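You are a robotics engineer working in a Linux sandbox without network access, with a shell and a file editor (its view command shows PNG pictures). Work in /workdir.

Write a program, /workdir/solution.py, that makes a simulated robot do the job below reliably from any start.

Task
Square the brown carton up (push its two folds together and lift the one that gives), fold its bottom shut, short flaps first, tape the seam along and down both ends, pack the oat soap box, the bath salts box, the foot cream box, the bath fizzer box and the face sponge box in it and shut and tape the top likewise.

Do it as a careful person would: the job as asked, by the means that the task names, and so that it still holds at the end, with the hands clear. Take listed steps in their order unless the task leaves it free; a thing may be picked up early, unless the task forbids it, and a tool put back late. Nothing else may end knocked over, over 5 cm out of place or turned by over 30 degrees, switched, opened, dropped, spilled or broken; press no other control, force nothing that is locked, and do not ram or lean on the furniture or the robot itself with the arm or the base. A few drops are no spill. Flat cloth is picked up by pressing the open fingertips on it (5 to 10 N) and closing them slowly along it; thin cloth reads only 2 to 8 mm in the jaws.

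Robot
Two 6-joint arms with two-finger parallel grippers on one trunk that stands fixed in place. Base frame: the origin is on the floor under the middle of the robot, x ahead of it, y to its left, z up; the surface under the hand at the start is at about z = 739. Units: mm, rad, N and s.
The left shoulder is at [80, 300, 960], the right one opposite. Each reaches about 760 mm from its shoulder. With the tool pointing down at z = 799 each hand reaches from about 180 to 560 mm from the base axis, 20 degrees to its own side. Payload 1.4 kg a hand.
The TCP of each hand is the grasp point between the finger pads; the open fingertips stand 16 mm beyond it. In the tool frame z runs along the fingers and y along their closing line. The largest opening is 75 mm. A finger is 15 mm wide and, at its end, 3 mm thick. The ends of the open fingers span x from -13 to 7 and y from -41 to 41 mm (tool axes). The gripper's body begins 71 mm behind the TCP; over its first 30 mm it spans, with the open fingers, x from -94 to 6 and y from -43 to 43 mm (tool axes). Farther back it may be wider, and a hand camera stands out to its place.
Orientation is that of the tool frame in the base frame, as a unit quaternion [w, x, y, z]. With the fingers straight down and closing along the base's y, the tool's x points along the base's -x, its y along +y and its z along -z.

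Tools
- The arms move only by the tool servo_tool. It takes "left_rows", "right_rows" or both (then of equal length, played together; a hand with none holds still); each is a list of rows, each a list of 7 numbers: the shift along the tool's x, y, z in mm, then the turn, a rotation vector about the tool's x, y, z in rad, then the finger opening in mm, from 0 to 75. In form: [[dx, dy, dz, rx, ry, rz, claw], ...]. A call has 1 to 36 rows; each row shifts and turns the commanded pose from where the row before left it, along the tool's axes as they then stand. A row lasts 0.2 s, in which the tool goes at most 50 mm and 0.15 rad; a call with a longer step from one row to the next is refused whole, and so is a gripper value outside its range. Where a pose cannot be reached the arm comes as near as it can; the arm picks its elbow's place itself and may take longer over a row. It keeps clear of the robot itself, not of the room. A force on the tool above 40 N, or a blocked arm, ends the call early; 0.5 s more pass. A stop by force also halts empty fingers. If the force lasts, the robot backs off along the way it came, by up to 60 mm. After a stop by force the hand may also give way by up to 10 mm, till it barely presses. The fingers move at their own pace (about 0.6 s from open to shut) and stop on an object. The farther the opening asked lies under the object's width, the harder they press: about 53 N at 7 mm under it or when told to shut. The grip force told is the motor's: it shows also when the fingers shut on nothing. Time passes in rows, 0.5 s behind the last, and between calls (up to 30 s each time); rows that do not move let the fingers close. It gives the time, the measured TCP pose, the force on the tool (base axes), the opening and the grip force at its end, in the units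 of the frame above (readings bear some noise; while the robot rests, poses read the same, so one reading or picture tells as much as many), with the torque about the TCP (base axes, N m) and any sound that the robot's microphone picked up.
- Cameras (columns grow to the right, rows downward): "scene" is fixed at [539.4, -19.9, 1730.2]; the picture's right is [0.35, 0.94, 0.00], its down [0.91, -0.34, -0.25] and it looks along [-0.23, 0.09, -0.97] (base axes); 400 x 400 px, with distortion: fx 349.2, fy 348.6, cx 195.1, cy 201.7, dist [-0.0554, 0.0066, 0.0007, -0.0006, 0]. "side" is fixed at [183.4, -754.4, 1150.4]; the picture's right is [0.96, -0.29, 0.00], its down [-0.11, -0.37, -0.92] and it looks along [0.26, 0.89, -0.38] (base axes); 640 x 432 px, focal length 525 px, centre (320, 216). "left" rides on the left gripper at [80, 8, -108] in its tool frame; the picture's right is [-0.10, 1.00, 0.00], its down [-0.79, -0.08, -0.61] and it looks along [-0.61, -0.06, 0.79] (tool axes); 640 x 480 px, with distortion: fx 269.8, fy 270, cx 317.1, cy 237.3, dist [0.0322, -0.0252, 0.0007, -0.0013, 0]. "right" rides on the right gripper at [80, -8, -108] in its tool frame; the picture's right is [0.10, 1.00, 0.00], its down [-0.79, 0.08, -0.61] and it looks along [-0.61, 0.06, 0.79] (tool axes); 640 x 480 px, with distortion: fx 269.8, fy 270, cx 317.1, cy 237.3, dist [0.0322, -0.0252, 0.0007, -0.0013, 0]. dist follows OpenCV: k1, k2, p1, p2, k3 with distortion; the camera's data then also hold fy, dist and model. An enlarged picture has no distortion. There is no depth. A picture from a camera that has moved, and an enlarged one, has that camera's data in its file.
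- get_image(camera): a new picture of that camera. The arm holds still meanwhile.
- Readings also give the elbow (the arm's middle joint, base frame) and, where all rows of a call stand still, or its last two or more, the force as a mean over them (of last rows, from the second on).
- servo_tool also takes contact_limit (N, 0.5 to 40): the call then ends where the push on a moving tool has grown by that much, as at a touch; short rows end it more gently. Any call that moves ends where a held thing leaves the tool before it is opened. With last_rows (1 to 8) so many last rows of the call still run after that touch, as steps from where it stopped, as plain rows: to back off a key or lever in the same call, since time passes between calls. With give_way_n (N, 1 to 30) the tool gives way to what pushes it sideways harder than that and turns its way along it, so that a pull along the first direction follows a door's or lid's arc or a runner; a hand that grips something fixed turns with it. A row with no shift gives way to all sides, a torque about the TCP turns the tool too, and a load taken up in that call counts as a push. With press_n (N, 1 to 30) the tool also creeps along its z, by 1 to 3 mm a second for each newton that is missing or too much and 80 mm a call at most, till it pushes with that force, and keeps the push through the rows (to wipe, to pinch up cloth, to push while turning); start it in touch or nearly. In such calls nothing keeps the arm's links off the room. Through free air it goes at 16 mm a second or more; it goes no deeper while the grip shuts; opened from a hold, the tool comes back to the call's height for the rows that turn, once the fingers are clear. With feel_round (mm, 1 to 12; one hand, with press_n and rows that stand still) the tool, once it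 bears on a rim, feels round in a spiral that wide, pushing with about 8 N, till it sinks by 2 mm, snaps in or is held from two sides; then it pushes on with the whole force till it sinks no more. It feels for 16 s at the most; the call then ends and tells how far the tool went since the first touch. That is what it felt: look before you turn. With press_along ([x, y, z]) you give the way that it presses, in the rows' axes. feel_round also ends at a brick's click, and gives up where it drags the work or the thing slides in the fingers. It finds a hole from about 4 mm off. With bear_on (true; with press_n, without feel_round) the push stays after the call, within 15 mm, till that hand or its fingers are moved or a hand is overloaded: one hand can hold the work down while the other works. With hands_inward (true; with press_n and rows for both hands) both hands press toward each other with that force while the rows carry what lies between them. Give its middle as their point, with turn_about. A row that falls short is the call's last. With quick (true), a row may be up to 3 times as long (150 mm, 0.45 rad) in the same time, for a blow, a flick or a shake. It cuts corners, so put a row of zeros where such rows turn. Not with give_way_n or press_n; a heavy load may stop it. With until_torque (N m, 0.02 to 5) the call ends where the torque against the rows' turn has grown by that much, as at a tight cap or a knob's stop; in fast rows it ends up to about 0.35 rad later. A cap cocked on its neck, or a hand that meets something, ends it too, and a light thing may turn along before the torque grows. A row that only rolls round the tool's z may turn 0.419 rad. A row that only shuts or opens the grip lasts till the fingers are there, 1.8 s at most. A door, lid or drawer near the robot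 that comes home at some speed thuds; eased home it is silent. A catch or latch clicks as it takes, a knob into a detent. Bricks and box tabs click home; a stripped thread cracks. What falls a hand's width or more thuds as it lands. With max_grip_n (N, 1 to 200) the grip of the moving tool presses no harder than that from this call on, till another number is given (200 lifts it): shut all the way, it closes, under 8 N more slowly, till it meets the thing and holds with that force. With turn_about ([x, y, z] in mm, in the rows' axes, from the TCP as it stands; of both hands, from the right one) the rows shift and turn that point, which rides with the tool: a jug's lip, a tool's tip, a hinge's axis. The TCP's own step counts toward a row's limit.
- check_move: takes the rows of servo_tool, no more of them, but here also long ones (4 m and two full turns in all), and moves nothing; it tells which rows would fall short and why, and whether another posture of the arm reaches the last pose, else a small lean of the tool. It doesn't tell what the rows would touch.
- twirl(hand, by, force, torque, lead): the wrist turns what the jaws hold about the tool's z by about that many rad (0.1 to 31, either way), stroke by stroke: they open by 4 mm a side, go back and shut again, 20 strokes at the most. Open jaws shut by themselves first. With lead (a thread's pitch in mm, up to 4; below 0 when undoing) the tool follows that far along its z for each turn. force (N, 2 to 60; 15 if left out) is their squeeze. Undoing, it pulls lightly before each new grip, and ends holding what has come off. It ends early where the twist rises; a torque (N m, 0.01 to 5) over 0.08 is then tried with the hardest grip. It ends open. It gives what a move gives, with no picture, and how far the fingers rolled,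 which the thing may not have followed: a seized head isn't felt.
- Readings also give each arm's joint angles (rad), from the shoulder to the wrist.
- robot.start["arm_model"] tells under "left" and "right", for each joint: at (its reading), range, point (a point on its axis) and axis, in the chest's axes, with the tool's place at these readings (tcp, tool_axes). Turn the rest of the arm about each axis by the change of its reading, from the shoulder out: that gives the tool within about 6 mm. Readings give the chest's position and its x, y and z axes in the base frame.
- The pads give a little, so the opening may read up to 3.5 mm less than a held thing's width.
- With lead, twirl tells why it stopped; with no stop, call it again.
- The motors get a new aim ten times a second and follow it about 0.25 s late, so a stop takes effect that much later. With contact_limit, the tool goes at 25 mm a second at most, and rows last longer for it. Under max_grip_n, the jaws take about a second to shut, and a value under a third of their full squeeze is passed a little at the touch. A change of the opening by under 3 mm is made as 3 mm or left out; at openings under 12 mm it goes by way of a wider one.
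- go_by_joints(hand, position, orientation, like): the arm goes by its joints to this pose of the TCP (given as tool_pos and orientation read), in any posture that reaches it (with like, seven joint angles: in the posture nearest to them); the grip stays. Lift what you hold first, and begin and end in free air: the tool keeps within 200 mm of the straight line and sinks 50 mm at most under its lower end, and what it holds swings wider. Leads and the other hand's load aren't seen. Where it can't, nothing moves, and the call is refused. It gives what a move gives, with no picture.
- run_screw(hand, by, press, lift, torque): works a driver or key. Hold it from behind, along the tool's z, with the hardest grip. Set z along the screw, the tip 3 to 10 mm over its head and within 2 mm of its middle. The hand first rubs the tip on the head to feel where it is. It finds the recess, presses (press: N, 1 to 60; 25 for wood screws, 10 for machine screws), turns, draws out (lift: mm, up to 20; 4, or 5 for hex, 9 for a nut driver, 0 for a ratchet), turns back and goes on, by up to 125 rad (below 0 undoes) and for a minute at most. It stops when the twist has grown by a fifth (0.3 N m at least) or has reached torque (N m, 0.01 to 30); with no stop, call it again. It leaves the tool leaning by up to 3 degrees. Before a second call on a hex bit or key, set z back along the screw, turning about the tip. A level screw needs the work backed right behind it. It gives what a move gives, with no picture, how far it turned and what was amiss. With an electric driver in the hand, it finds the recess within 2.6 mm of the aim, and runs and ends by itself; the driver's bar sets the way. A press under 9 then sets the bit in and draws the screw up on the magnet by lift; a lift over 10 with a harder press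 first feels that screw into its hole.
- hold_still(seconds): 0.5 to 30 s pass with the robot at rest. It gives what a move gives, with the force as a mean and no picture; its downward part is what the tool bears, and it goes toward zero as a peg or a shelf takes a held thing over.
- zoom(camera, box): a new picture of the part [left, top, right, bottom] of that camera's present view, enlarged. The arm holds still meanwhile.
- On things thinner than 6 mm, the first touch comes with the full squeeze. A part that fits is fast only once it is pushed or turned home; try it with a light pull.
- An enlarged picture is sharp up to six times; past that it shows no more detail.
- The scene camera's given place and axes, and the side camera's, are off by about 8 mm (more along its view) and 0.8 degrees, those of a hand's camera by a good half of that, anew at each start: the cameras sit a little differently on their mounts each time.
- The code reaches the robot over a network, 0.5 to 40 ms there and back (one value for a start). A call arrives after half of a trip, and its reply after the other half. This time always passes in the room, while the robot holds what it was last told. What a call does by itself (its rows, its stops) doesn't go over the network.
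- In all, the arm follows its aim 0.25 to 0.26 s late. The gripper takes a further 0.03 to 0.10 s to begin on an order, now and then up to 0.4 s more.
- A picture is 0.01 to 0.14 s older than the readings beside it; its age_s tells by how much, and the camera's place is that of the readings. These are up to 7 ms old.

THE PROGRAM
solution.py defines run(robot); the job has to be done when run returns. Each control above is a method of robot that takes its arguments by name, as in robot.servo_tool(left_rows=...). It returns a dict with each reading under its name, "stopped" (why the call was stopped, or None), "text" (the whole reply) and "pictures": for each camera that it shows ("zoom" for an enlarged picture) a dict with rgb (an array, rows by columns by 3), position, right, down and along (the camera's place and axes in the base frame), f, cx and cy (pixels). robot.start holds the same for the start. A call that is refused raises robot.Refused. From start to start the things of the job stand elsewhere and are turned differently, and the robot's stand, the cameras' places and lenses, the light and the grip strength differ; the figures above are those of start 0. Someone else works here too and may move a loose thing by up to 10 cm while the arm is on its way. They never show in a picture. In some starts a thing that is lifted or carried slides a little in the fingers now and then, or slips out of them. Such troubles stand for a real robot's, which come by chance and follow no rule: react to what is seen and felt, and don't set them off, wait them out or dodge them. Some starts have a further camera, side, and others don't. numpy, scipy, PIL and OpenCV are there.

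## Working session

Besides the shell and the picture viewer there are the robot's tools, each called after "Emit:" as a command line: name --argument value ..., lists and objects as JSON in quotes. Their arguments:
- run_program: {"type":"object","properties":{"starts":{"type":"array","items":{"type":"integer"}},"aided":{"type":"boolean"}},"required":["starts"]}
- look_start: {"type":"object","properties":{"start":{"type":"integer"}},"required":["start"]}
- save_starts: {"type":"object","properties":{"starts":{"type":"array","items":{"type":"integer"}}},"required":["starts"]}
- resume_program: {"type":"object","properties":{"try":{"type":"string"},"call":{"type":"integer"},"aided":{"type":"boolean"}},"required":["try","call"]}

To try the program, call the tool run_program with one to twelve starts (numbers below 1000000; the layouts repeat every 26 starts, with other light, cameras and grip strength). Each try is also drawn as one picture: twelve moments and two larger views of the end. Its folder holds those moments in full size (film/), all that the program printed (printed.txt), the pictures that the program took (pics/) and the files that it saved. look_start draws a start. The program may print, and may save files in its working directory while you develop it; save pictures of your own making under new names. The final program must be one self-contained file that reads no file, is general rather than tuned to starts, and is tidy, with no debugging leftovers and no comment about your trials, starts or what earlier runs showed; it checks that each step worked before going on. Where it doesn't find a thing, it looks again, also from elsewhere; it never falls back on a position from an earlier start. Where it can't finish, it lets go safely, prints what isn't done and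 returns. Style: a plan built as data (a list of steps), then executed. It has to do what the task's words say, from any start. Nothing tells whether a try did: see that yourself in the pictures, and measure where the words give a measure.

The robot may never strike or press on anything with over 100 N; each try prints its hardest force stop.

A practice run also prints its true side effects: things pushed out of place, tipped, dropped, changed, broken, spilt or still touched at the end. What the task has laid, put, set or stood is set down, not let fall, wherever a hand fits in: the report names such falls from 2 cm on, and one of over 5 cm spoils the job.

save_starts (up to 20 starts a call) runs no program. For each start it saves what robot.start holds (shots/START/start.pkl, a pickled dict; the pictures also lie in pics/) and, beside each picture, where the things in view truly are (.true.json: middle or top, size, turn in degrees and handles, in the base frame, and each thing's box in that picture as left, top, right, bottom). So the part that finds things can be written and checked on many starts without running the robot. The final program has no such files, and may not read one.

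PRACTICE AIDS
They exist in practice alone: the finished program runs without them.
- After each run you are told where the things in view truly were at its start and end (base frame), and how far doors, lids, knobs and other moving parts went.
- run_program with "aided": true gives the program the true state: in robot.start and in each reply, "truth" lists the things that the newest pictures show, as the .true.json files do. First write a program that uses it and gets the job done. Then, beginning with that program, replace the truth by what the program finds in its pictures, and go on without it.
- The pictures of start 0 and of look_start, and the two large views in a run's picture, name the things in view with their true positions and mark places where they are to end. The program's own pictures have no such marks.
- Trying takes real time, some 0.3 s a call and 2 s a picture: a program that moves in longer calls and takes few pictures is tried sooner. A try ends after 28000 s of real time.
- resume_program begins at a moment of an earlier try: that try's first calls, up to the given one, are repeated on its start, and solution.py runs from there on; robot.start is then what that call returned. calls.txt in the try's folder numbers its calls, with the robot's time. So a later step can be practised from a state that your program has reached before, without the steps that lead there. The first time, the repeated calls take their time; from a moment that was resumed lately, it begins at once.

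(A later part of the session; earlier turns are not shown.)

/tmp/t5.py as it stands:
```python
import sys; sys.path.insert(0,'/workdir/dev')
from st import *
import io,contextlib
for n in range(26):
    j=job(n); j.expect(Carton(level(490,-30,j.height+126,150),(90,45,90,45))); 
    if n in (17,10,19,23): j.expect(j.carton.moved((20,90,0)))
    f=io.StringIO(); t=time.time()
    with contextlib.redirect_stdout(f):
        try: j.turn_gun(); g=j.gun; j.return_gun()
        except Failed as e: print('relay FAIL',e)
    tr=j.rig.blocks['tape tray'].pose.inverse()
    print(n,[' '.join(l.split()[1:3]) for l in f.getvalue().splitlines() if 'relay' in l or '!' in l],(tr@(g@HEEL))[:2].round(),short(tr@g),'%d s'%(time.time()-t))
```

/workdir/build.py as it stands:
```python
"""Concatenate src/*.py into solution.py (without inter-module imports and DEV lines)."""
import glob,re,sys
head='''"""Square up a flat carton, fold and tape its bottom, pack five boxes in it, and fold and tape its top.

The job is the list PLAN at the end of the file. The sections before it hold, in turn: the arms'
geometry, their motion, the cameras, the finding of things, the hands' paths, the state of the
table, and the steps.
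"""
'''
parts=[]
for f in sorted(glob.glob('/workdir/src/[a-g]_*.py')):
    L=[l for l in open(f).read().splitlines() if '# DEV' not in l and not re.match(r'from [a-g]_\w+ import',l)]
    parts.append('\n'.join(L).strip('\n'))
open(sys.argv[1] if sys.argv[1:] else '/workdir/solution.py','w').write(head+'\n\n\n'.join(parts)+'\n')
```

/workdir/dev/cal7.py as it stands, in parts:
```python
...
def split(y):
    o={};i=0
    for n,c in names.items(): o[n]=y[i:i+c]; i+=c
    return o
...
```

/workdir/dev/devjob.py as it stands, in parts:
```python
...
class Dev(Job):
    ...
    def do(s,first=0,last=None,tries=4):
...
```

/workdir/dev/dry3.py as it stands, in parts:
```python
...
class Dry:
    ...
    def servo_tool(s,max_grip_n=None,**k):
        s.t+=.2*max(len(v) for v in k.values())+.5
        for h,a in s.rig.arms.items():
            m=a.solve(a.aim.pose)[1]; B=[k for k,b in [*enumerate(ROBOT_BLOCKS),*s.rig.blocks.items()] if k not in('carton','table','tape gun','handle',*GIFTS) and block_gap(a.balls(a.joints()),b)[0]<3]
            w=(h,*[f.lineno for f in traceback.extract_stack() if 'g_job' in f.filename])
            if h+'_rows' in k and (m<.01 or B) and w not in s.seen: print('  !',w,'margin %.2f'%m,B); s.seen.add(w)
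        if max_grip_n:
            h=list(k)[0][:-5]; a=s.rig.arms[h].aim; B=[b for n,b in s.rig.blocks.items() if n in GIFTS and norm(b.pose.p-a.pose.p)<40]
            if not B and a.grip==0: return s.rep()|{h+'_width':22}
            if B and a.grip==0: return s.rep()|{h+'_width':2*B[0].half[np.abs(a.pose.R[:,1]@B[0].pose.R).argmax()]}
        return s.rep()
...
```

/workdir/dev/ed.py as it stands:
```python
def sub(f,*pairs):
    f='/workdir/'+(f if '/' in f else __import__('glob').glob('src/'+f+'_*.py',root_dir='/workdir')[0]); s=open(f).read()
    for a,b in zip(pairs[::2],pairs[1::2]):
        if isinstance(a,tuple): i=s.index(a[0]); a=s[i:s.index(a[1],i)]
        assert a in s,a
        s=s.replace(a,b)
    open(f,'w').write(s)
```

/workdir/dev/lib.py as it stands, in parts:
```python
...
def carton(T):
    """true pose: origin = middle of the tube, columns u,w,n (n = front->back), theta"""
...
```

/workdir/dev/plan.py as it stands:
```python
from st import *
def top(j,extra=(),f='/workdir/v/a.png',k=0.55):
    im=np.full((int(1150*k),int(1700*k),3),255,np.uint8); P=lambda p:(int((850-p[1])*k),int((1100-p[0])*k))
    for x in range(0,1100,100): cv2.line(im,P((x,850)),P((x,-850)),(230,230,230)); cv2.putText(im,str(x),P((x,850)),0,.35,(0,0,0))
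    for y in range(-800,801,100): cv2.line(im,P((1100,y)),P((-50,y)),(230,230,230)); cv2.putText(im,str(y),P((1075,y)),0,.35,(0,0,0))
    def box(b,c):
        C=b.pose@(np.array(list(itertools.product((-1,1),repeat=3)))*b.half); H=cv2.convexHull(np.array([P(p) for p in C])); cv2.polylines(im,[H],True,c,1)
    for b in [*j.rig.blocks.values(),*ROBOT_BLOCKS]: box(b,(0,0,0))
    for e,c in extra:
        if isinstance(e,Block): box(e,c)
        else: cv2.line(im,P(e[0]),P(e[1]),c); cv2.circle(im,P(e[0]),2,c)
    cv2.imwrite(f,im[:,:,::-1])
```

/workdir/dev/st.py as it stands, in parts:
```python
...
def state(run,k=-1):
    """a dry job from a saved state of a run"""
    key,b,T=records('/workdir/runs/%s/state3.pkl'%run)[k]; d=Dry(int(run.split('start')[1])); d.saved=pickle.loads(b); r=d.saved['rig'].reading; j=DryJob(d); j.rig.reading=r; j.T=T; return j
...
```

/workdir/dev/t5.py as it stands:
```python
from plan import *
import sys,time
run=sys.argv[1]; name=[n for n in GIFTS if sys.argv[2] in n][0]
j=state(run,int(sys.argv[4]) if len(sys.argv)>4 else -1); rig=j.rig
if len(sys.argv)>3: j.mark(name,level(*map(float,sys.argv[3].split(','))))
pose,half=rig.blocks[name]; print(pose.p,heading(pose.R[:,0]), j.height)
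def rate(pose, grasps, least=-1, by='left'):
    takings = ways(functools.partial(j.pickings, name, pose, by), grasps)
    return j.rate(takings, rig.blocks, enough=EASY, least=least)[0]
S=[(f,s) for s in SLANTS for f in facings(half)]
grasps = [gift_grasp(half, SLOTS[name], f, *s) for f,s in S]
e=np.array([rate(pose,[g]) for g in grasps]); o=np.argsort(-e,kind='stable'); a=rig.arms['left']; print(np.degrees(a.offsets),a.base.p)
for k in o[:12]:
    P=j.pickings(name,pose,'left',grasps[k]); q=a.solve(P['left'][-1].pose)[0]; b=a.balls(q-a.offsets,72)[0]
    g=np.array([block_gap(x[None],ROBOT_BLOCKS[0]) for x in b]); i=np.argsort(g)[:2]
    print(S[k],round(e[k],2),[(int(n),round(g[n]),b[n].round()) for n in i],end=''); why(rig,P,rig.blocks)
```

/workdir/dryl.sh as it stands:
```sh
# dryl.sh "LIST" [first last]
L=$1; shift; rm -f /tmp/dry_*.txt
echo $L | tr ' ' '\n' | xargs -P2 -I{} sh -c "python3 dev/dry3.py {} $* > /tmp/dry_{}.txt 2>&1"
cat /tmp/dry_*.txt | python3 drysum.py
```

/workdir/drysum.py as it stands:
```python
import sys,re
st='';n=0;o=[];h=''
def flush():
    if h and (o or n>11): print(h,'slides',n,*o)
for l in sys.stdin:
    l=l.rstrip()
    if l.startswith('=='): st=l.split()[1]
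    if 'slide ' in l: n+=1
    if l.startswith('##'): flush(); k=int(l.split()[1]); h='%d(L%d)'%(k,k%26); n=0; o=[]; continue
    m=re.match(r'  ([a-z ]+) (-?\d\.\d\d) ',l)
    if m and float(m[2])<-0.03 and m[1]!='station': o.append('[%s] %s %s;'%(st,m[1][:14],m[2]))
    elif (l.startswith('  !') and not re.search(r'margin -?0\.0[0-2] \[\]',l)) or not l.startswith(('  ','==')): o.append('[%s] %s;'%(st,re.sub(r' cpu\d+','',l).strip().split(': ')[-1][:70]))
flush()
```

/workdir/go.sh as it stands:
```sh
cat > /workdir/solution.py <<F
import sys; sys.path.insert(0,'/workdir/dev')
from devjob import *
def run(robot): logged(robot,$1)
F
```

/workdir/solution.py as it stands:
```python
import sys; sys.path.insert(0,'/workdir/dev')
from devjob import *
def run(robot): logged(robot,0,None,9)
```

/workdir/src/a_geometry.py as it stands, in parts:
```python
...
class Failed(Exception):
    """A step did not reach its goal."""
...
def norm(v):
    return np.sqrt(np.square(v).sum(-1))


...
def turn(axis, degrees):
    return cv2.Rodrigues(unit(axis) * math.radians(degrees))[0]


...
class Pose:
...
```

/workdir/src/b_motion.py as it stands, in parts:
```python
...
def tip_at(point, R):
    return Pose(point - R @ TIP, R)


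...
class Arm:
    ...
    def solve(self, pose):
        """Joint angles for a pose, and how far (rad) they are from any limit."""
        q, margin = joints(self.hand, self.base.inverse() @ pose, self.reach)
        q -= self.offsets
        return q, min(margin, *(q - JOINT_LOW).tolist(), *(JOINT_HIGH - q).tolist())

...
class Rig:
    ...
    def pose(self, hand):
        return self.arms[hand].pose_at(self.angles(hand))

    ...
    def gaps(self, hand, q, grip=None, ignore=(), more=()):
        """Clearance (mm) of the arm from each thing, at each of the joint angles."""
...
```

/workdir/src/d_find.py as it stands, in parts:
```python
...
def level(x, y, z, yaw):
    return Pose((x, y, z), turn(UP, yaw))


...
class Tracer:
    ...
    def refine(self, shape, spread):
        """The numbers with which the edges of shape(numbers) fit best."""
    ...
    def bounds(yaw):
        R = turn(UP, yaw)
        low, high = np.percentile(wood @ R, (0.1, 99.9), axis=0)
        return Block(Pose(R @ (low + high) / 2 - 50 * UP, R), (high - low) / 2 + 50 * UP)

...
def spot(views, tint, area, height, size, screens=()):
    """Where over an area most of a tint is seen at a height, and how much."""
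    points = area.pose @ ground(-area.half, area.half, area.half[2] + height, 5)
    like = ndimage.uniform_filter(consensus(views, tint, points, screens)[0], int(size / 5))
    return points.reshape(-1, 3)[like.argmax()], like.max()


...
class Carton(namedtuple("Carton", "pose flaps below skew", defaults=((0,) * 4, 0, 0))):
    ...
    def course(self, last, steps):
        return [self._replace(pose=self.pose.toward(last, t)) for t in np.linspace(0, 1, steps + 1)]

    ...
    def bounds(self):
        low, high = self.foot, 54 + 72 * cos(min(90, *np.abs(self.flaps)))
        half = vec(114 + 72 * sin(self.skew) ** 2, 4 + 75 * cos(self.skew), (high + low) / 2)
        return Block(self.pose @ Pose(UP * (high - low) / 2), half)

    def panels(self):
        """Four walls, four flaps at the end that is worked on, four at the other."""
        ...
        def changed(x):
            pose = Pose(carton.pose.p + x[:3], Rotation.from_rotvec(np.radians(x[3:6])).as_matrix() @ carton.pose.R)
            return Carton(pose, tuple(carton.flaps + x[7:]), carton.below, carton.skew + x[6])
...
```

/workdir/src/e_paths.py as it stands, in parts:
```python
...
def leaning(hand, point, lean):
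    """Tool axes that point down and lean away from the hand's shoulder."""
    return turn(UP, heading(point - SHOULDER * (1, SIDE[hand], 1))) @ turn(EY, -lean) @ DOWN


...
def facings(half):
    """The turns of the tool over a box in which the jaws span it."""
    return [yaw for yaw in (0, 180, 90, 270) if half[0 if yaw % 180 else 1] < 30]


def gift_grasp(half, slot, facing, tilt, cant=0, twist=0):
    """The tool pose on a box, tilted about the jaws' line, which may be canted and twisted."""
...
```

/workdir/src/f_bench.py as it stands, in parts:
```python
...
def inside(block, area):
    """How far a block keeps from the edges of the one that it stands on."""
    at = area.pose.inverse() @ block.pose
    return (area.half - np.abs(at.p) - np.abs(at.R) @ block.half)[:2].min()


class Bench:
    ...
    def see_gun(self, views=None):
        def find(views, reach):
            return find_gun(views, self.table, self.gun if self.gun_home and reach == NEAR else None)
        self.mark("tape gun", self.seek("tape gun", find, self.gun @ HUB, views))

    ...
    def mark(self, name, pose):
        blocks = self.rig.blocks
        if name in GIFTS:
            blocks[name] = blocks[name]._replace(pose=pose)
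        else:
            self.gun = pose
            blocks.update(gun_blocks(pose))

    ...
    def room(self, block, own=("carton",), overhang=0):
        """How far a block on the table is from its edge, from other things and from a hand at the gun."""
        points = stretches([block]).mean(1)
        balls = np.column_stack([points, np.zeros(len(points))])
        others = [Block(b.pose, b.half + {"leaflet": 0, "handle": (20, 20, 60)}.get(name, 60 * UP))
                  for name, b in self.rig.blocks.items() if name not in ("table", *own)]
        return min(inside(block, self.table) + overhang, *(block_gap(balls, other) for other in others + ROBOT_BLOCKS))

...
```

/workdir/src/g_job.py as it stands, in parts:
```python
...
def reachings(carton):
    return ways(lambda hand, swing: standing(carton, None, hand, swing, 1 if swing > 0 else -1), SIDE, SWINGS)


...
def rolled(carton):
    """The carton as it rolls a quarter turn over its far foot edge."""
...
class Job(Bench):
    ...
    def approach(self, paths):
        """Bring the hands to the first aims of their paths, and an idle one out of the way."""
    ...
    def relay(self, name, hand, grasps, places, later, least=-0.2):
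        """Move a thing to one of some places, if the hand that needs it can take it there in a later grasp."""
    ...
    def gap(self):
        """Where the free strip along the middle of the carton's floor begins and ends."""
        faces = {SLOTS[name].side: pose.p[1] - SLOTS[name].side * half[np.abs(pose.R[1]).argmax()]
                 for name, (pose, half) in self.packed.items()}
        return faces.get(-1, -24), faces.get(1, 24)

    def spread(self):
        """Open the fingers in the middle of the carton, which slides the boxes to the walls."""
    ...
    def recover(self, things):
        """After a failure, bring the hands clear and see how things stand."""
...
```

```bash
cd /workdir && cat > dev/e1.py <<'E'
from ed import sub
sub('g',
('SLANTS = sorted','# A fingertip holds'),
'''SLANTS = sorted(itertools.product(range(-60, 61, 15), (0, 10, -10, 20, -20), (0, 12, -12, 24, -24), (0, 0.42, -0.42)),
                key=lambda slant: np.abs(slant) @ (1, 4, 3, 520))
''',
'''raise Failed("the %s has been moved out of the hand's reach" % name)''','''raise Moved("the %s is not where this grasp can reach it" % name)''',
'[:4 if name in GIFTS else 10]','[:24 if name in GIFTS else 10]',
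('        return any(self.relay(name, hand, grasps, self.spots','    @contextlib'),
'''        for margin, ease in [(25, max(least, -0.05))] + [(12, least)] * (least < -0.05):
            for hand in sorted(SIDE, reverse=bool(pose.p[1] < -40)):
                places = self.spots(name, half, vec(410, 150 + 110 * SIDE[hand], 0), margin)
                if self.relay(name, hand, grasps, places, grasps[:len(facings(half))], ease):
                    return True
        return False

''',
'''        self.approach({PACKER: path})
''','''        self.approach({PACKER: path})
        self.has_reached_in = True
''',
'    fold_height, aside = 9, 0\n','    fold_height, aside, has_reached_in = 9, 0, False\n',
'if np.ptp(self.gap()) > 42 and pushes:','if pushes and np.ptp(self.gap()) > (42 if len(self.packed) > 1 else 45.5 - 3.5 * pushes):',
'''                    if self.packed and name not in self.packed and not SLOTS[name].under:
                        self.spread()
                else:
                    self.see_gun()
''','''                    if self.has_reached_in and self.packed and name not in self.packed and not SLOTS[name].under:
                        self.spread()
                else:
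                    self.see_gun()
''',
('        for tries in range(9):','                self.rig.doubted +='),
'''        is_upset = False
        for _ in range(9):
            try:
                if is_upset:
                    self.recover(things)
                self.has_reached_in = False
                if not self.packed.keys() & things:
                    step.action(self, *GIFTS.keys() & things)
                return True
            except Failed as trouble:
                print("%s: %s" % (step.goal, trouble))
                is_upset = not isinstance(trouble, Moved)
''')
sub('a','''    """A step did not reach its goal."""
''','''    """A step did not reach its goal."""


class Moved(Failed):
    """A thing is not where a step had planned for; nothing has been touched."""
''')
sub('f','if support < 0.45:','if support < (0.33 if name in self.packed else 0.45):',
'def spots(self, name, half, wish):','def spots(self, name, half, wish, margin=25):',
'''        places = [(block.pose @ Pose((x, y, 1)), tray) for x in (0, -28, 28) for y in range(-110, 111, 22)]
''','''        places = [(block.pose @ Pose((x, y, 1)), tray)
                  for x in (0, -28, 28) + (-52, 52) * (margin < 25) for y in range(-110, 111, margin - 3)]
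''',
'''        for place, under in sorted(places, key=lambda spot: norm((spot[0].p - wish)[:2]) + 150 * (not spot[1]))[:180]:
''','''        places.sort(key=lambda spot: norm((spot[0].p - wish)[:2]) + 150 * (not spot[1]))
        for place, under in places[:4500 // margin]:
''',
'''                if (not under or inside(foot, block) > 20) and self.room(foot, (name, "handle", under)) > 25:
''','''                is_within = not under or inside(foot, block) > min(20, margin)
                if is_within and self.room(foot, (name, "handle", under)) > margin:
''')
E
cd dev && python3 e1.py && grep -n "range(9)\|tries" devjob.py ../go.sh | head; cat > t2.py <<'E'
from plan import *
import sys,time
run,k,last=sys.argv[1],int(sys.argv[2]),int(sys.argv[3])
j=state(run,-1); rig=j.rig
for a in sys.argv[4:]:
    n,v=a.split('='); j.mark([g for g in GIFTS if n in g][0],level(*map(float,v.split(','))))
t=time.time()
try: j.do(k,last,tries=1)
except Stop: pass
print(time.time()-t)
E
(python3 t2.py 129_start171 11 12; python3 t2.py 129_start197 11 12) 2>&1 | cut -c1-150 > /tmp/a1 & (python3 t2.py 129_start159 11 12 salts=641,266,777,92; python3 t2.py 129_start175 11 12) 2>&1 | cut -c1-150 > /tmp/a2; wait; cat /tmp/a1 /tmp/a2
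```

```text
devjob.py:47:    def do(s,first=0,last=None,tries=4):
devjob.py:51:            s.rig.wait(.5); print('== %d %s (%.0f s, #%d)'%(k,' '.join(step.goal.split()[:4]),s.rig.reading['clock'],s.rig.robot.n),flush=True); s.rig.robot.save(True); s.left=tries
== 11 pack the other of (0 s, #1)
Traceback (most recent call last):
  File "/workdir/dev/t2.py", line 8, in <module>
    try: j.do(k,last,tries=1)
         ~~~~^^^^^^^^^^^^^^^^
  File "/workdir/dev/devjob.py", line 52, in do
    if not s.attempt(step): print('GIVEN UP'); break
           ~~~~~~~~~^^^^^^
  File "/workdir/src/g_job.py", line 694, in attempt
    step.action(self, *GIFTS.keys() & things)
    ~~~~~~~~~~~^^^^^^^^^^^^^^^^^^^^^^^^^^^^^^
  File "/workdir/src/g_job.py", line 624, in pack
    if ease >= enough or not self.fetch(name, ease + 0.05):
                             ~~~~~~~~~~^^^^^^^^^^^^^^^^^^^
  File "/workdir/src/g_job.py", line 588, in fetch
    grasps = [gift_grasp(half, SLOTS[name], facing, *slant) for slant in SLANTS for facing in facings(half)]
              ~~~~~~~~~~^^^^^^^^^^^^^^^^^^^^^^^^^^^^^^^^^^^
TypeError: gift_grasp() takes from 4 to 6 positional arguments but 7 were given
== 11 pack the other of (0 s, #1)
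Traceback (most recent call last):
  File "/workdir/dev/t2.py", line 8, in <module>
    try: j.do(k,last,tries=1)
         ~~~~^^^^^^^^^^^^^^^^
  File "/workdir/dev/devjob.py", line 52, in do
    if not s.attempt(step): print('GIVEN UP'); break
           ~~~~~~~~~^^^^^^
  File "/workdir/src/g_job.py", line 694, in attempt
    step.action(self, *GIFTS.keys() & things)
    ~~~~~~~~~~~^^^^^^^^^^^^^^^^^^^^^^^^^^^^^^
  File "/workdir/src/g_job.py", line 624, in pack
    if ease >= enough or not self.fetch(name, ease + 0.05):
                             ~~~~~~~~~~^^^^^^^^^^^^^^^^^^^
  File "/workdir/src/g_job.py", line 588, in fetch
    grasps = [gift_grasp(half, SLOTS[name], facing, *slant) for slant in SLANTS for facing in facings(half)]
              ~~~~~~~~~~^^^^^^^^^^^^^^^^^^^^^^^^^^^^^^^^^^^
TypeError: gift_grasp() takes from 4 to 6 positional arguments but 7 were given
== 11 pack the other of (0 s, #1)
Traceback (most recent call last):
  File "/workdir/dev/t2.py", line 8, in <module>
    try: j.do(k,last,tries=1)
         ~~~~^^^^^^^^^^^^^^^^
  File "/workdir/dev/devjob.py", line 52, in do
    if not s.attempt(step): print('GIVEN UP'); break
           ~~~~~~~~~^^^^^^
  File "/workdir/src/g_job.py", line 694, in attempt
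    step.action(self, *GIFTS.keys() & things)
    ~~~~~~~~~~~^^^^^^^^^^^^^^^^^^^^^^^^^^^^^^
  File "/workdir/src/g_job.py", line 624, in pack
    if ease >= enough or not self.fetch(name, ease + 0.05):
                             ~~~~~~~~~~^^^^^^^^^^^^^^^^^^^
  File "/workdir/src/g_job.py", line 588, in fetch
    grasps = [gift_grasp(half, SLOTS[name], facing, *slant) for slant in SLANTS for facing in facings(half)]
              ~~~~~~~~~~^^^^^^^^^^^^^^^^^^^^^^^^^^^^^^^^^^^
TypeError: gift_grasp() takes from 4 to 6 positional arguments but 7 were given
== 11 pack the other of (0 s, #1)
Traceback (most recent call last):
  File "/workdir/dev/t2.py", line 8, in <module>
    try: j.do(k,last,tries=1)
         ~~~~^^^^^^^^^^^^^^^^
  File "/workdir/dev/devjob.py", line 52, in do
    if not s.attempt(step): print('GIVEN UP'); break
           ~~~~~~~~~^^^^^^
  File "/workdir/src/g_job.py", line 694, in attempt
    step.action(self, *GIFTS.keys() & things)
    ~~~~~~~~~~~^^^^^^^^^^^^^^^^^^^^^^^^^^^^^^
  File "/workdir/src/g_job.py", line 624, in pack
    if ease >= enough or not self.fetch(name, ease + 0.05):
                             ~~~~~~~~~~^^^^^^^^^^^^^^^^^^^
  File "/workdir/src/g_job.py", line 588, in fetch
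    grasps = [gift_grasp(half, SLOTS[name], facing, *slant) for slant in SLANTS for facing in facings(half)]
              ~~~~~~~~~~^^^^^^^^^^^^^^^^^^^^^^^^^^^^^^^^^^^
TypeError: gift_grasp() takes from 4 to 6 positional arguments but 7 were given
```

```bash
cd /workdir/dev && cat > e1.py <<'E'
from ed import sub
sub('e','def gift_grasp(half, slot, facing, tilt, cant=0, twist=0):','def gift_grasp(half, slot, facing, tilt, cant=0, twist=0, endward=0):',
'which may be canted and twisted."""','which may be canted, twisted and off its middle."""',
'''    return level(0, 0, 0, facing) @ tip_at(''','''    along += endward * half[1 if facing % 180 else 0]
    return level(0, 0, 0, facing) @ tip_at(''')
E
python3 e1.py; (python3 t2.py 129_start171 11 11; python3 t2.py 129_start197 11 11) 2>&1 | cut -c1-150 > /tmp/a1 & (python3 t2.py 129_start159 11 11 salts=641,266,777,92; python3 t2.py 129_start175 11 11) 2>&1 | cut -c1-150 > /tmp/a2; wait; cat /tmp/a1 /tmp/a2 | head -60
```

```text
  syncs 4 r*6>1
0.001032114028930664
  syncs 4
0.0010890960693359375
  syncs 5 r*10>2 l9>1
0.0009124279022216797
  syncs 4 r*13>3
0.0011265277862548828
```

```bash
cd /workdir/dev && (python3 t2.py 129_start171 11 16; python3 t2.py 129_start197 11 16) 2>&1 | grep -vE "grip|low|spread" | cut -c1-150 > /tmp/a1 & cd /workdir/dev; (python3 t2.py 129_start159 11 16 salts=641,266,777,92; python3 t2.py 129_start175 11 16) 2>&1 | grep -vE "grip|low|spread" | cut -c1-150 > /tmp/a2; wait; cat /tmp/a1 /tmp/a2 | head -90
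```

```text
== 11 pack the other of (0 s, #1)
  relay -0.02 (-0.0083 579,79/70 [-0.5 -0.5 -0.7]) cpu9
  ! ('left', 694, 624, 592, 296, 242) margin 0.04 ['gift tray']
  packing the bath salts box -0.02 (12 -8 180 0 20) cpu9
  ! ('left', 694, 629, 242) margin 0.11 ['gift tray']
== 12 slide it to the (59 s, #48)
  the gap in the carton 0.15 (0 0 20) cpu9
== 13 pack the foot cream (73 s, #61)
  relay -0.02 (0.1 576,70/70 [-0.5  0.3 -0.9]) cpu16
  ! ('left', 694, 624, 592, 297, 273, 258) margin 0.15 ['gift tray']
  ! ('left', 694, 624, 592, 297, 273, 259) margin 0.15 ['gift tray']
  packing the foot cream box -0.02 (12 -8 180 0 20) cpu16
== 14 pack the face sponge (134 s, #109)
  relay -0.05 (-0.0894 578,218/6 [-0.3  0.7 -0.7]) cpu24
  ! ('left', 694, 624, 592, 296, 236) margin -0.01 []
  ! ('left', 694, 624, 592, 296, 245) margin -0.04 []
  ! ('left', 694, 624, 592, 297, 264, 128) margin -0.09 []
  ! ('left', 694, 624, 592, 297, 267) margin -0.12 []
  ! ('left', 694, 624, 592, 297, 271) margin -0.18 []
  ! ('left', 694, 624, 592, 297, 274) margin -0.25 []
  packing the face sponge box -0.03 (12 0 90 0 20) cpu25
  ! ('left', 694, 629, 232, 128) margin 0.02 ['wall']
  ! ('left', 694, 629, 236) margin 0.08 ['wall']
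  ! ('left', 694, 629, 245) margin 0.11 ['wall']
  ! ('left', 694, 629, 254) margin 0.02 ['wall']
== 15 pack the bath fizzer (200 s, #158)
Traceback (most recent call last):
  File "/workdir/dev/t2.py", line 8, in <module>
    try: j.do(k,last,tries=1)
         ~~~~^^^^^^^^^^^^^^^^
  File "/workdir/dev/devjob.py", line 52, in do
    if not s.attempt(step): print('GIVEN UP'); break
           ~~~~~~~~~^^^^^^
  File "/workdir/src/g_job.py", line 694, in attempt
    step.action(self, *GIFTS.keys() & things)
    ~~~~~~~~~~~^^^^^^^^^^^^^^^^^^^^^^^^^^^^^^
  File "/workdir/src/g_job.py", line 624, in pack
    if ease >= enough or not self.fetch(name, ease + 0.05):
                             ~~~~~~~~~~^^^^^^^^^^^^^^^^^^^
  File "/workdir/src/g_job.py", line 589, in fetch
    for margin, ease in [(25, max(least, -0.05))] + [(12, least)] * (least < -0.05):
                                                    ~~~~~~~~~~~~~~^~~~~~~~~~~~~~~~~
TypeError: can't multiply sequence by non-int of type 'numpy.bool'
== 11 pack the other of (0 s, #1)
  relay 0.12 (0.019 501,119/67 [-0.3 -0.3 -0.9]) cpu8
  ! ('left', 694, 624, 592, 296, 242) margin 0.03 ['gift tray']
  packing the bath salts box 0.18 (12 0 0 0 20) cpu8
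== 12 slide it to the (52 s, #46)
  the gap in the carton 0.16 (0 180 20) cpu9
== 13 pack the foot cream (72 s, #60)
  relay 0.24 (0.1 501,119/81 [-0.7  0.3 -0.7]) cpu14
  packing the foot cream box 0.22 (12 0 180 180 20) cpu14
== 14 pack the face sponge (129 s, #106)
  relay -0.01 (-0.0873 469,78/172 [-0.3  0.7 -0.7]) cpu22
  ! ('left', 694, 624, 592, 296, 236) margin -0.01 []
  ! ('left', 694, 624, 592, 296, 245) margin -0.04 []
  packing the face sponge box -0.01 (12 0 0 0 20) cpu23
== 15 pack the bath fizzer (184 s, #152)
  relay -0.05 (0.00586 469,78/67 [-0.3  0.5 -0.8]) cpu30
  packing the bath fizzer box -0.03 (12 0 90 180 20) cpu31
  syncs 4
31.35652232170105
== 11 pack the other of (0 s, #1)
Traceback (most recent call last):
  File "/workdir/dev/t2.py", line 8, in <module>
    try: j.do(k,last,tries=1)
         ~~~~^^^^^^^^^^^^^^^^
  File "/workdir/dev/devjob.py", line 52, in do
    if not s.attempt(step): print('GIVEN UP'); break
           ~~~~~~~~~^^^^^^
  File "/workdir/src/g_job.py", line 694, in attempt
    step.action(self, *GIFTS.keys() & things)
    ~~~~~~~~~~~^^^^^^^^^^^^^^^^^^^^^^^^^^^^^^
  File "/workdir/src/g_job.py", line 624, in pack
    if ease >= enough or not self.fetch(name, ease + 0.05):
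                             ~~~~~~~~~~^^^^^^^^^^^^^^^^^^^
  File "/workdir/src/g_job.py", line 589, in fetch
    for margin, ease in [(25, max(least, -0.05))] + [(12, least)] * (least < -0.05):
                                                    ~~~~~~~~~~~~~~^~~~~~~~~~~~~~~~~
TypeError: can't multiply sequence by non-int of type 'numpy.bool'
== 11 pack the other of (0 s, #1)
  relay 0.25 (0.0948 448,322/31 [ 0.   0.3 -0.9]) cpu2
  ! ('left', 694, 624, 592, 296, 236) margin 0.56 ['wall']
  ! ('left', 694, 624, 592, 296, 242) margin 0.56 ['wall']
  ! ('left', 694, 624, 592, 296, 245) margin 0.69 ['wall']
  ! ('left', 694, 624, 592, 296, 254) margin 0.56 ['wall']
  packing the oat soap box 0.22 (5 0 180 0 20) cpu2
== 12 slide it to the (55 s, #46)
  the gap in the carton 0.29 (0 0 20) cpu3
== 13 pack the foot cream (70 s, #59)
```

```bash
cd /workdir/dev && cat > e1.py <<'E'
from ed import sub
sub('g','EASY) + eases[k] - max(eases)','EASY) - (max(eases) - eases[k])',
'''        for margin, ease in [(25, max(least, -0.05))] + [(12, least)] * (least < -0.05):
''','''        for margin, ease in [(25, -0.05), (12, least)] if least < -0.05 else [(25, least)]:
''')
E
python3 e1.py; sed -i "s/if k not in('carton','table',/if k not in('gift tray','carton','table',/" dry3.py; (python3 t2.py 129_start171 11 16; python3 t2.py 129_start197 11 16) 2>&1 | grep -vE "grip|low|spread|gap|==" | cut -c1-150 > /tmp/a1 & cd /workdir/dev; (python3 t2.py 129_start159 11 16 salts=641,266,777,92; python3 t2.py 129_start1017 11 16 salts=631,272,777,92 ) 2>&1 | grep -vE "grip|low|spread|gap|==" | cut -c1-150 > /tmp/a2; wait; cat /tmp/a1 /tmp/a2 | head -90; sed -i 's/print(S\[k\],round(e\[k\],2),/print(S[k],round(e[k],2),"wall",[round(block_gap(a.balls(a.solve(x.pose)[0],72),rig.blocks["wall"])[0])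 for x in P["left"]],/; s/for n in i\]/for n in i[:1]]/; s/o=np.argsort(-e,/o=np.argsort(-np.minimum(e,.1),/' t5.py;  python3 t5.py 129_start175 soap 159,466,766,127 | cut -c1-170; grep -c "leant" ../runs/1[12]*/log.txt | grep -v ":0"
```

```text
  relay -0.02 (-0.0083 579,79/70 [-0.5 -0.5 -0.7]) cpu8
  packing the bath salts box -0.02 (12 -8 180 0 20) cpu9
  relay -0.02 (0.1 576,70/70 [-0.5  0.3 -0.9]) cpu16
  packing the foot cream box -0.02 (12 -8 180 0 20) cpu17
  relay -0.02 (0.1 570,53/160 [-0.1 -0.7 -0.7]) cpu32
  packing the face sponge box -0.02 (12 -12 90 0 20) cpu33
  relay -0.04 (-0.0243 578,218/-83 [-0.2  0.9 -0.5]) cpu41
  packing the bath fizzer box -0.03 (12 0 180 180 20) cpu41
  ! ('left', 694, 629, 232, 128) margin 0.02 ['wall']
  ! ('left', 694, 629, 236) margin 0.08 ['wall']
  ! ('left', 694, 629, 242) margin 0.08 ['wall']
  ! ('left', 694, 629, 245) margin 0.11 ['wall']
  ! ('left', 694, 629, 254) margin 0.02 ['wall']
  syncs 4 r*6>1
41.8726921081543
  relay 0.12 (0.019 501,119/67 [-0.3 -0.3 -0.9]) cpu8
  packing the bath salts box 0.18 (12 0 0 0 20) cpu8
  relay 0.24 (0.1 501,119/81 [-0.7  0.3 -0.7]) cpu14
  packing the foot cream box 0.22 (12 0 180 180 20) cpu14
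  relay -0.01 (-0.0873 469,78/172 [-0.3  0.7 -0.7]) cpu22
  ! ('left', 694, 624, 592, 296, 236) margin -0.01 []
  ! ('left', 694, 624, 592, 296, 242) margin -0.01 []
  ! ('left', 694, 624, 592, 296, 245) margin -0.04 []
  packing the face sponge box -0.01 (12 0 0 0 20) cpu22
  relay -0.05 (0.00586 469,78/67 [-0.3  0.5 -0.8]) cpu30
  packing the bath fizzer box -0.03 (12 0 90 180 20) cpu30
  syncs 4
31.117618799209595
  relay 0.24 (0.1 530,254/88 [-0.  -0.3 -0.9]) cpu6
  packing the bath salts box 0.03 (12 -8 0 180 20) cpu6
  relay 0.13 (0.1 553,219/-76 [ 0.3 -0.1 -1. ]) cpu10
  packing the foot cream box -0.02 (12 -8 0 180 20) cpu10
  relay 0.16 (0.1 554,240/13 [ 0.7 -0.  -0.7]) cpu15
  packing the face sponge box 0.03 (12 -8 270 180 20) cpu16
  relay 0.15 (0.1 554,240/13 [ 0.3 -0.2 -1. ]) cpu21
  packing the bath fizzer box 0.00 (0 -8 270 180 20) cpu22
  syncs 5 r*10>2 l9>1
23.01952838897705
  relay 0.24 (0.1 531,257/88 [-0.  -0.3 -0.9]) cpu6
  packing the bath salts box -0.02 (5 -8 0 180 20) cpu6
  ! ('left', 694, 660, 609) margin 0.01 []
  ! ('left', 694, 660, 612) margin 0.01 []
  ! ('left', 694, 661) margin 0.01 []
  ! ('left', 694, 663) margin 0.01 []
  relay 0.13 (0.1 553,217/58 [ 0.5 -0.  -0.9]) cpu10
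  packing the foot cream box -0.03 (12 -8 0 180 20) cpu10
  relay 0.16 (0.1 554,239/13 [ 0.5 -0.1 -0.9]) cpu16
  ! ('left', 694, 624, 592, 296, 232, 128) margin -0.00 []
  packing the face sponge box -0.02 (12 -8 90 180 20) cpu16
  relay 0.15 (0.1 554,239/-166 [-0.3  0.2 -1. ]) cpu21
  packing the bath fizzer box -0.04 (5 -8 90 180 20) cpu22
  syncs 6 r*8>3 r10>4 l10>2
22.7716805934906
[159. 466. 766.] 127.00000000000001 742.9535735386014
[ 0.1  0.3  0.3 -2.7  1.1 -0.2] [ 2.8 -0.7 -0.2]
(180, (0, -20, -12, 0)) 0.1 wall [38, 36, 35] [(11, 19, array([135., 451., 829.,   7.]))]    left 0.38:j3 0.43:0 0.38:0
(180, (0, -20, -12, -0.42)) 0.1 wall [17, 16, 14] [(52, 13, array([219., 415., 900.,  16.]))]    left 0.38:j3 0.40:0 0.22:0
(180, (15, -20, 0, -0.42)) 0.09 wall [51, 47, 43] [(23, 14, array([144., 450., 859.,  11.]))]    left 0.33:0 0.30:0 0.30:0
(180, (-15, -20, -24, 0.42)) 0.09 wall [13, 15, 17] [(52, 18, array([221., 417., 917.,  16.]))]    left 0.27:j3 0.42:j3 0.25:0
(180, (15, -20, -12, -0.42)) 0.08 wall [62, 56, 52] [(23, 15, array([139., 451., 858.,  11.]))]    left 0.31:0 0.29:0 0.30:0
(180, (0, -20, 0, 0)) 0.08 wall [19, 19, 19] [(11, 15, array([138., 447., 830.,   7.]))]    left 0.36:j3 0.34:0 0.33:0
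(180, (15, -20, 12, -0.42)) 0.05 wall [37, 34, 32] [(23, 13, array([149., 449., 859.,  11.]))]    left 0.34:0 0.30:0 0.28:0
(180, (15, -20, 24, -0.42)) 0.01 wall [25, 24, 23] [(11, 12, array([147., 444., 829.,   7.]))]    left 0.30:j3 0.31:0 0.27:0
(180, (0, -20, -24, 0.42)) 0.0 wall [63, 61, 59] [(11, 11, array([143., 443., 829.,   7.]))]    left 0.32:0 0.29:0 0.27:0
(180, (0, -20, -24, 0)) -0.04 wall [46, 44, 42] [(52, 9, array([215., 388., 900.,  16.]))]    left 0.41:j3 0.35:0 0.15:0
(180, (0, -20, 0, -0.42)) -0.06 wall [-2, -2, -2] [(52, 25, array([231., 431., 900.,  16.]))]    left -0.06:near2 -0.06:near2 -0.06:near2
(180, (0, -20, 12, 0)) -0.07 wall [2, 4, 5] [(11, 11, array([141., 443., 830.,   7.]))]    left 0.08:near2 0.15:near2 0.20:near2
../runs/128_start149/log.txt:3
```

```bash
cd /workdir/dev && cat > e1.py <<'E'
from ed import sub
sub('g','other.endswith("tray"), block.half)','other.endswith("tray"), block.half + 5 * (other == "wall"))')
E
python3 e1.py; (python3 t2.py 129_start171 11 16; python3 t2.py 129_start197 11 12) 2>&1 | grep -vE "grip|low|spread|gap|==" | cut -c1-150 > /tmp/a1 & cd /workdir/dev; (python3 t2.py 129_start159 11 12 salts=641,266,777,92; python3 t2.py 129_start1017 11 12 salts=640,282,777,92;  python3 t2.py 129_start175 11 16) 2>&1 | grep -vE "grip|low|spread|gap|==" | cut -c1-150 > /tmp/a2; wait; cat /tmp/a1 /tmp/a2 | head -60; cd ..; python3 build.py; awk 'length>120 {print FILENAME":"FNR": "$0}' src/*.py | grep -v "# DEV"; python3 -m pyflakes solution.py 2>&1 | head
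```

```text
  relay -0.02 (-0.0083 579,79/70 [-0.5 -0.5 -0.7]) cpu9
  packing the bath salts box -0.02 (12 -8 180 0 20) cpu9
  relay -0.02 (0.1 576,70/70 [-0.5  0.3 -0.9]) cpu17
  packing the foot cream box -0.02 (12 -8 180 0 20) cpu17
  relay -0.02 (0.1 570,53/160 [-0.1 -0.7 -0.7]) cpu34
  packing the face sponge box -0.02 (12 -12 90 0 20) cpu34
  relay -0.02 (0.1 579,79/160 [-0.  -0.7 -0.7]) cpu49
  packing the bath fizzer box -0.02 (0 -12 90 0 20) cpu50
  syncs 4 r*6>1
50.64285635948181
  relay 0.12 (0.019 501,119/67 [-0.1 -0.3 -0.9]) cpu8
  packing the bath salts box 0.18 (12 0 0 0 20) cpu9
  syncs 4
9.215582370758057
  relay 0.24 (0.1 530,254/88 [-0.  -0.3 -0.9]) cpu6
  packing the bath salts box 0.03 (12 -8 0 180 20) cpu6
  syncs 5 r*10>2 l9>1
7.1475279331207275
  relay 0.17 (0.1 530,248/88 [ 0.3 -0.3 -0.9]) cpu9
  packing the bath salts box -0.02 (5 -8 0 180 20) cpu9
  syncs 6 r*8>3 r10>4 l10>2
9.868154287338257
  relay 0.25 (0.0948 448,322/31 [ 0.1  0.3 -0.9]) cpu2
  ! ('left', 694, 624, 592, 296, 254) margin 0.59 [0]
  packing the oat soap box 0.22 (5 0 180 0 20) cpu2
  relay 0.25 (0.1 448,322/31 [-0.1  0.2 -1. ]) cpu6
  packing the foot cream box 0.28 (12 0 180 0 20) cpu6
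  packing the face sponge box 0.36 (12 0 180 0 20) cpu6
  packing the bath fizzer box 0.21 (5 0 0 0 20) cpu7
  syncs 4 r*13>3
7.886289834976196
src/d_find.py:408:         return changed(tracer.refine(lambda x: changed(x).panels(), [8, 8, 2 * tilt, tilt, tilt, 5, 3] + 4 * [0 if carton.is_shut else 3]))
src/e_paths.py:132:     """The edge of the shut fingers that faces -x: its angle from upright, and its run in y for each mm of that slope."""
src/f_bench.py:141:         pose, support = tracer.locate(lambda at: [Block(at + half * UP, half * (1, 1, 0))], due, 16, range(-12, 13, 4), 4)
src/g_job.py:21:     return [Ways(functools.partial(sliding, body, poses, h, point + s * out * (body.half + 3), s * out, force), BEARINGS)
src/g_job.py:126:             if h == "left" and "right" in paths and rig.gaps(h, rig.arms[h].solve(path[0].pose)[0], 0, rig.blocks).min() < 30:
src/g_job.py:218:             tool = tool @ Pose(ZERO, turn(EX, min(13, 34 * short) * round(tool.R[:, 1] @ leaning(hand, tool.p, 0)[:, 0])))
src/g_job.py:466:             self.bring(lambda carton: [*rollings(carton), reachings(rolled(carton)[-1])], lambda carton: rolled(carton)[::6])
python3.13: No module named pyflakes
```

```bash
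cd /workdir && sed -n 400,410p src/d_find.py; sed -n 130,136p src/e_paths.py; grep -n "wall\")" src/g_job.py
```

```text
        panels = carton.bent(k, angle).panels()
        pose, half = panels[4 + k]
        return tracer.cut_edge(Block(pose @ Pose(half * UP), half * EY), panels) - abs(angle - guess.flaps[k]) / 40

    def refined(carton, tilt=0):
        def changed(x):
            pose = Pose(carton.pose.p + x[:3], Rotation.from_rotvec(np.radians(x[3:6])).as_matrix() @ carton.pose.R)
            return Carton(pose, tuple(carton.flaps + x[7:]), carton.below, carton.skew + x[6])
        return changed(tracer.refine(lambda x: changed(x).panels(), [8, 8, 2 * tilt, tilt, tilt, 5, 3] + 4 * [0 if carton.is_shut else 3]))

    wide = reach > NEAR

def ridge(R):
    """The edge of the shut fingers that faces -x: its angle from upright, and its run in y for each mm of that slope."""
    corners = np.array([(x, y, -87) for x in (-78, 6) for y in (-18, 18)]) @ R.T
    return max((heading((z, -x)), y / math.hypot(x, z)) for x, y, z in corners)


219:        near = [Block(block.pose + -6 * UP * other.endswith("tray"), block.half + 5 * (other == "wall"))
```

```bash
cd /workdir/dev && cat > e1.py <<'E'
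from ed import sub
sub('d','''        return changed(tracer.refine(lambda x: changed(x).panels(), [8, 8, 2 * tilt, tilt, tilt, 5, 3] + 4 * [0 if carton.is_shut else 3]))
''','''        spreads = [8, 8, 2 * tilt, tilt, tilt, 5, 3] + 4 * [0 if carton.is_shut else 3]
        return changed(tracer.refine(lambda x: changed(x).panels(), spreads))
''')
sub('e','''its angle from upright, and its run in y for each mm of that slope."""''','''its angle from upright, and its run in y per mm of that slope."""''')
sub('f','''lambda at: [Block(at + half * UP, half * (1, 1, 0))], due, 16, range(-12, 13, 4), 4)''','''lambda at: [Block(at + half * UP, half * (1, 1, 0))],
                                      due, 16, range(-12, 13, 4), 4)''')
sub('g','''    body, poses = course[0].bounds(), [carton.pose for carton in course]
    return [Ways(functools.partial(sliding, body, poses, h, point + s * out * (body.half + 3), s * out, force), BEARINGS)
''','''    body, poses = course[0].bounds(), [carton.pose for carton in course]
    wall = out * (body.half + 3)
    return [Ways(functools.partial(sliding, body, poses, h, point + s * wall, s * out, force), BEARINGS)
''',
'''            if h == "left" and "right" in paths and rig.gaps(h, rig.arms[h].solve(path[0].pose)[0], 0, rig.blocks).min() < 30:
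''','''            q, _ = rig.arms[h].solve(path[0].pose)
            if h == "left" and "right" in paths and rig.gaps(h, q, 0, rig.blocks).min() < 30:
''',
'''            tool = tool @ Pose(ZERO, turn(EX, min(13, 34 * short) * round(tool.R[:, 1] @ leaning(hand, tool.p, 0)[:, 0])))
''','''            outward = round(tool.R[:, 1] @ leaning(hand, tool.p, 0)[:, 0])
            tool = tool @ Pose(ZERO, turn(EX, min(13, 34 * short) * outward))
''',
'''reachings(rolled(carton)[-1])], lambda carton: rolled(carton)[::6])''','''reachings(rolled(carton)[-1])],
                       lambda carton: rolled(carton)[::6])''')
E
python3 e1.py; cd ..; python3 build.py; awk 'length>120' solution.py | wc -l; wc -l solution.py; python3 -c "import solution"; grep -nE "DEV|self\.note|open\(|pickle|truth" solution.py; cp -r src old/src130; cp solution.py old/solution130.py; (timeout 500 sh dryl.sh "1 19" 1 2>&1 | tail -12 | cut -c1-170); sed -n 1,30p solution.py
```

```text
0
2508 solution.py
"""Square up a flat carton, fold and tape its bottom, pack five boxes in it, and fold and tape its top.

The job is the list PLAN at the end of the file. The sections before it hold, in turn: the arms'
geometry, their motion, the cameras, the finding of things, the hands' paths, the state of the
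table, and the steps.
"""
import contextlib
import functools
import itertools
import math
import re
from collections import namedtuple

import cv2
import numpy as np
from scipy import ndimage, optimize
from scipy.spatial.transform import Rotation

# ---------------------------------------------------------------- geometry

EX, EY, UP = np.eye(3)
ZERO = np.zeros(3)
SIDE = {"left": 1, "right": -1}
OTHER = {"left": "right", "right": "left"}


class Failed(Exception):
    """A step did not reach its goal."""
```

```bash
cd /workdir; cat dryl.sh; ls -t /tmp/*.log /tmp/dry* 2>/dev/null | head -4; for f in $(ls -t /tmp/dry* 2>/dev/null | head -2); do tail -5 $f | cut -c1-150; done; head -c 300 solution.py | head -2
```

```text
# dryl.sh "LIST" [first last]
L=$1; shift; rm -f /tmp/dry_*.txt
echo $L | tr ' ' '\n' | xargs -P2 -I{} sh -c "python3 dev/dry3.py {} $* > /tmp/dry_{}.txt 2>&1"
cat /tmp/dry_*.txt | python3 drysum.py
/tmp/dry_1.txt
/tmp/dry_19.txt
/tmp/drysum.txt
/tmp/dry1.txt
  tape  0 cpu149
== 19 put the tape gun (1315 s, #848)
  relay 0.25 (0.1 525,-538/-13 [ 0.  0. -1.]) cpu149
  grip  ([ 0.  0. -0.] 22 0) cpu149
  syncs 2
  tape  0 cpu108
== 19 put the tape gun (1255 s, #787)
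  relay 0.25 (0.1 842,-120/35 [ 0.7  0.  -0.7]) cpu108
  grip  ([-0. -0.  0.] 22 0.1) cpu108
  syncs 2
"""Square up a flat carton, fold and tape its bottom, pack five boxes in it, and fold and tape its top.
```

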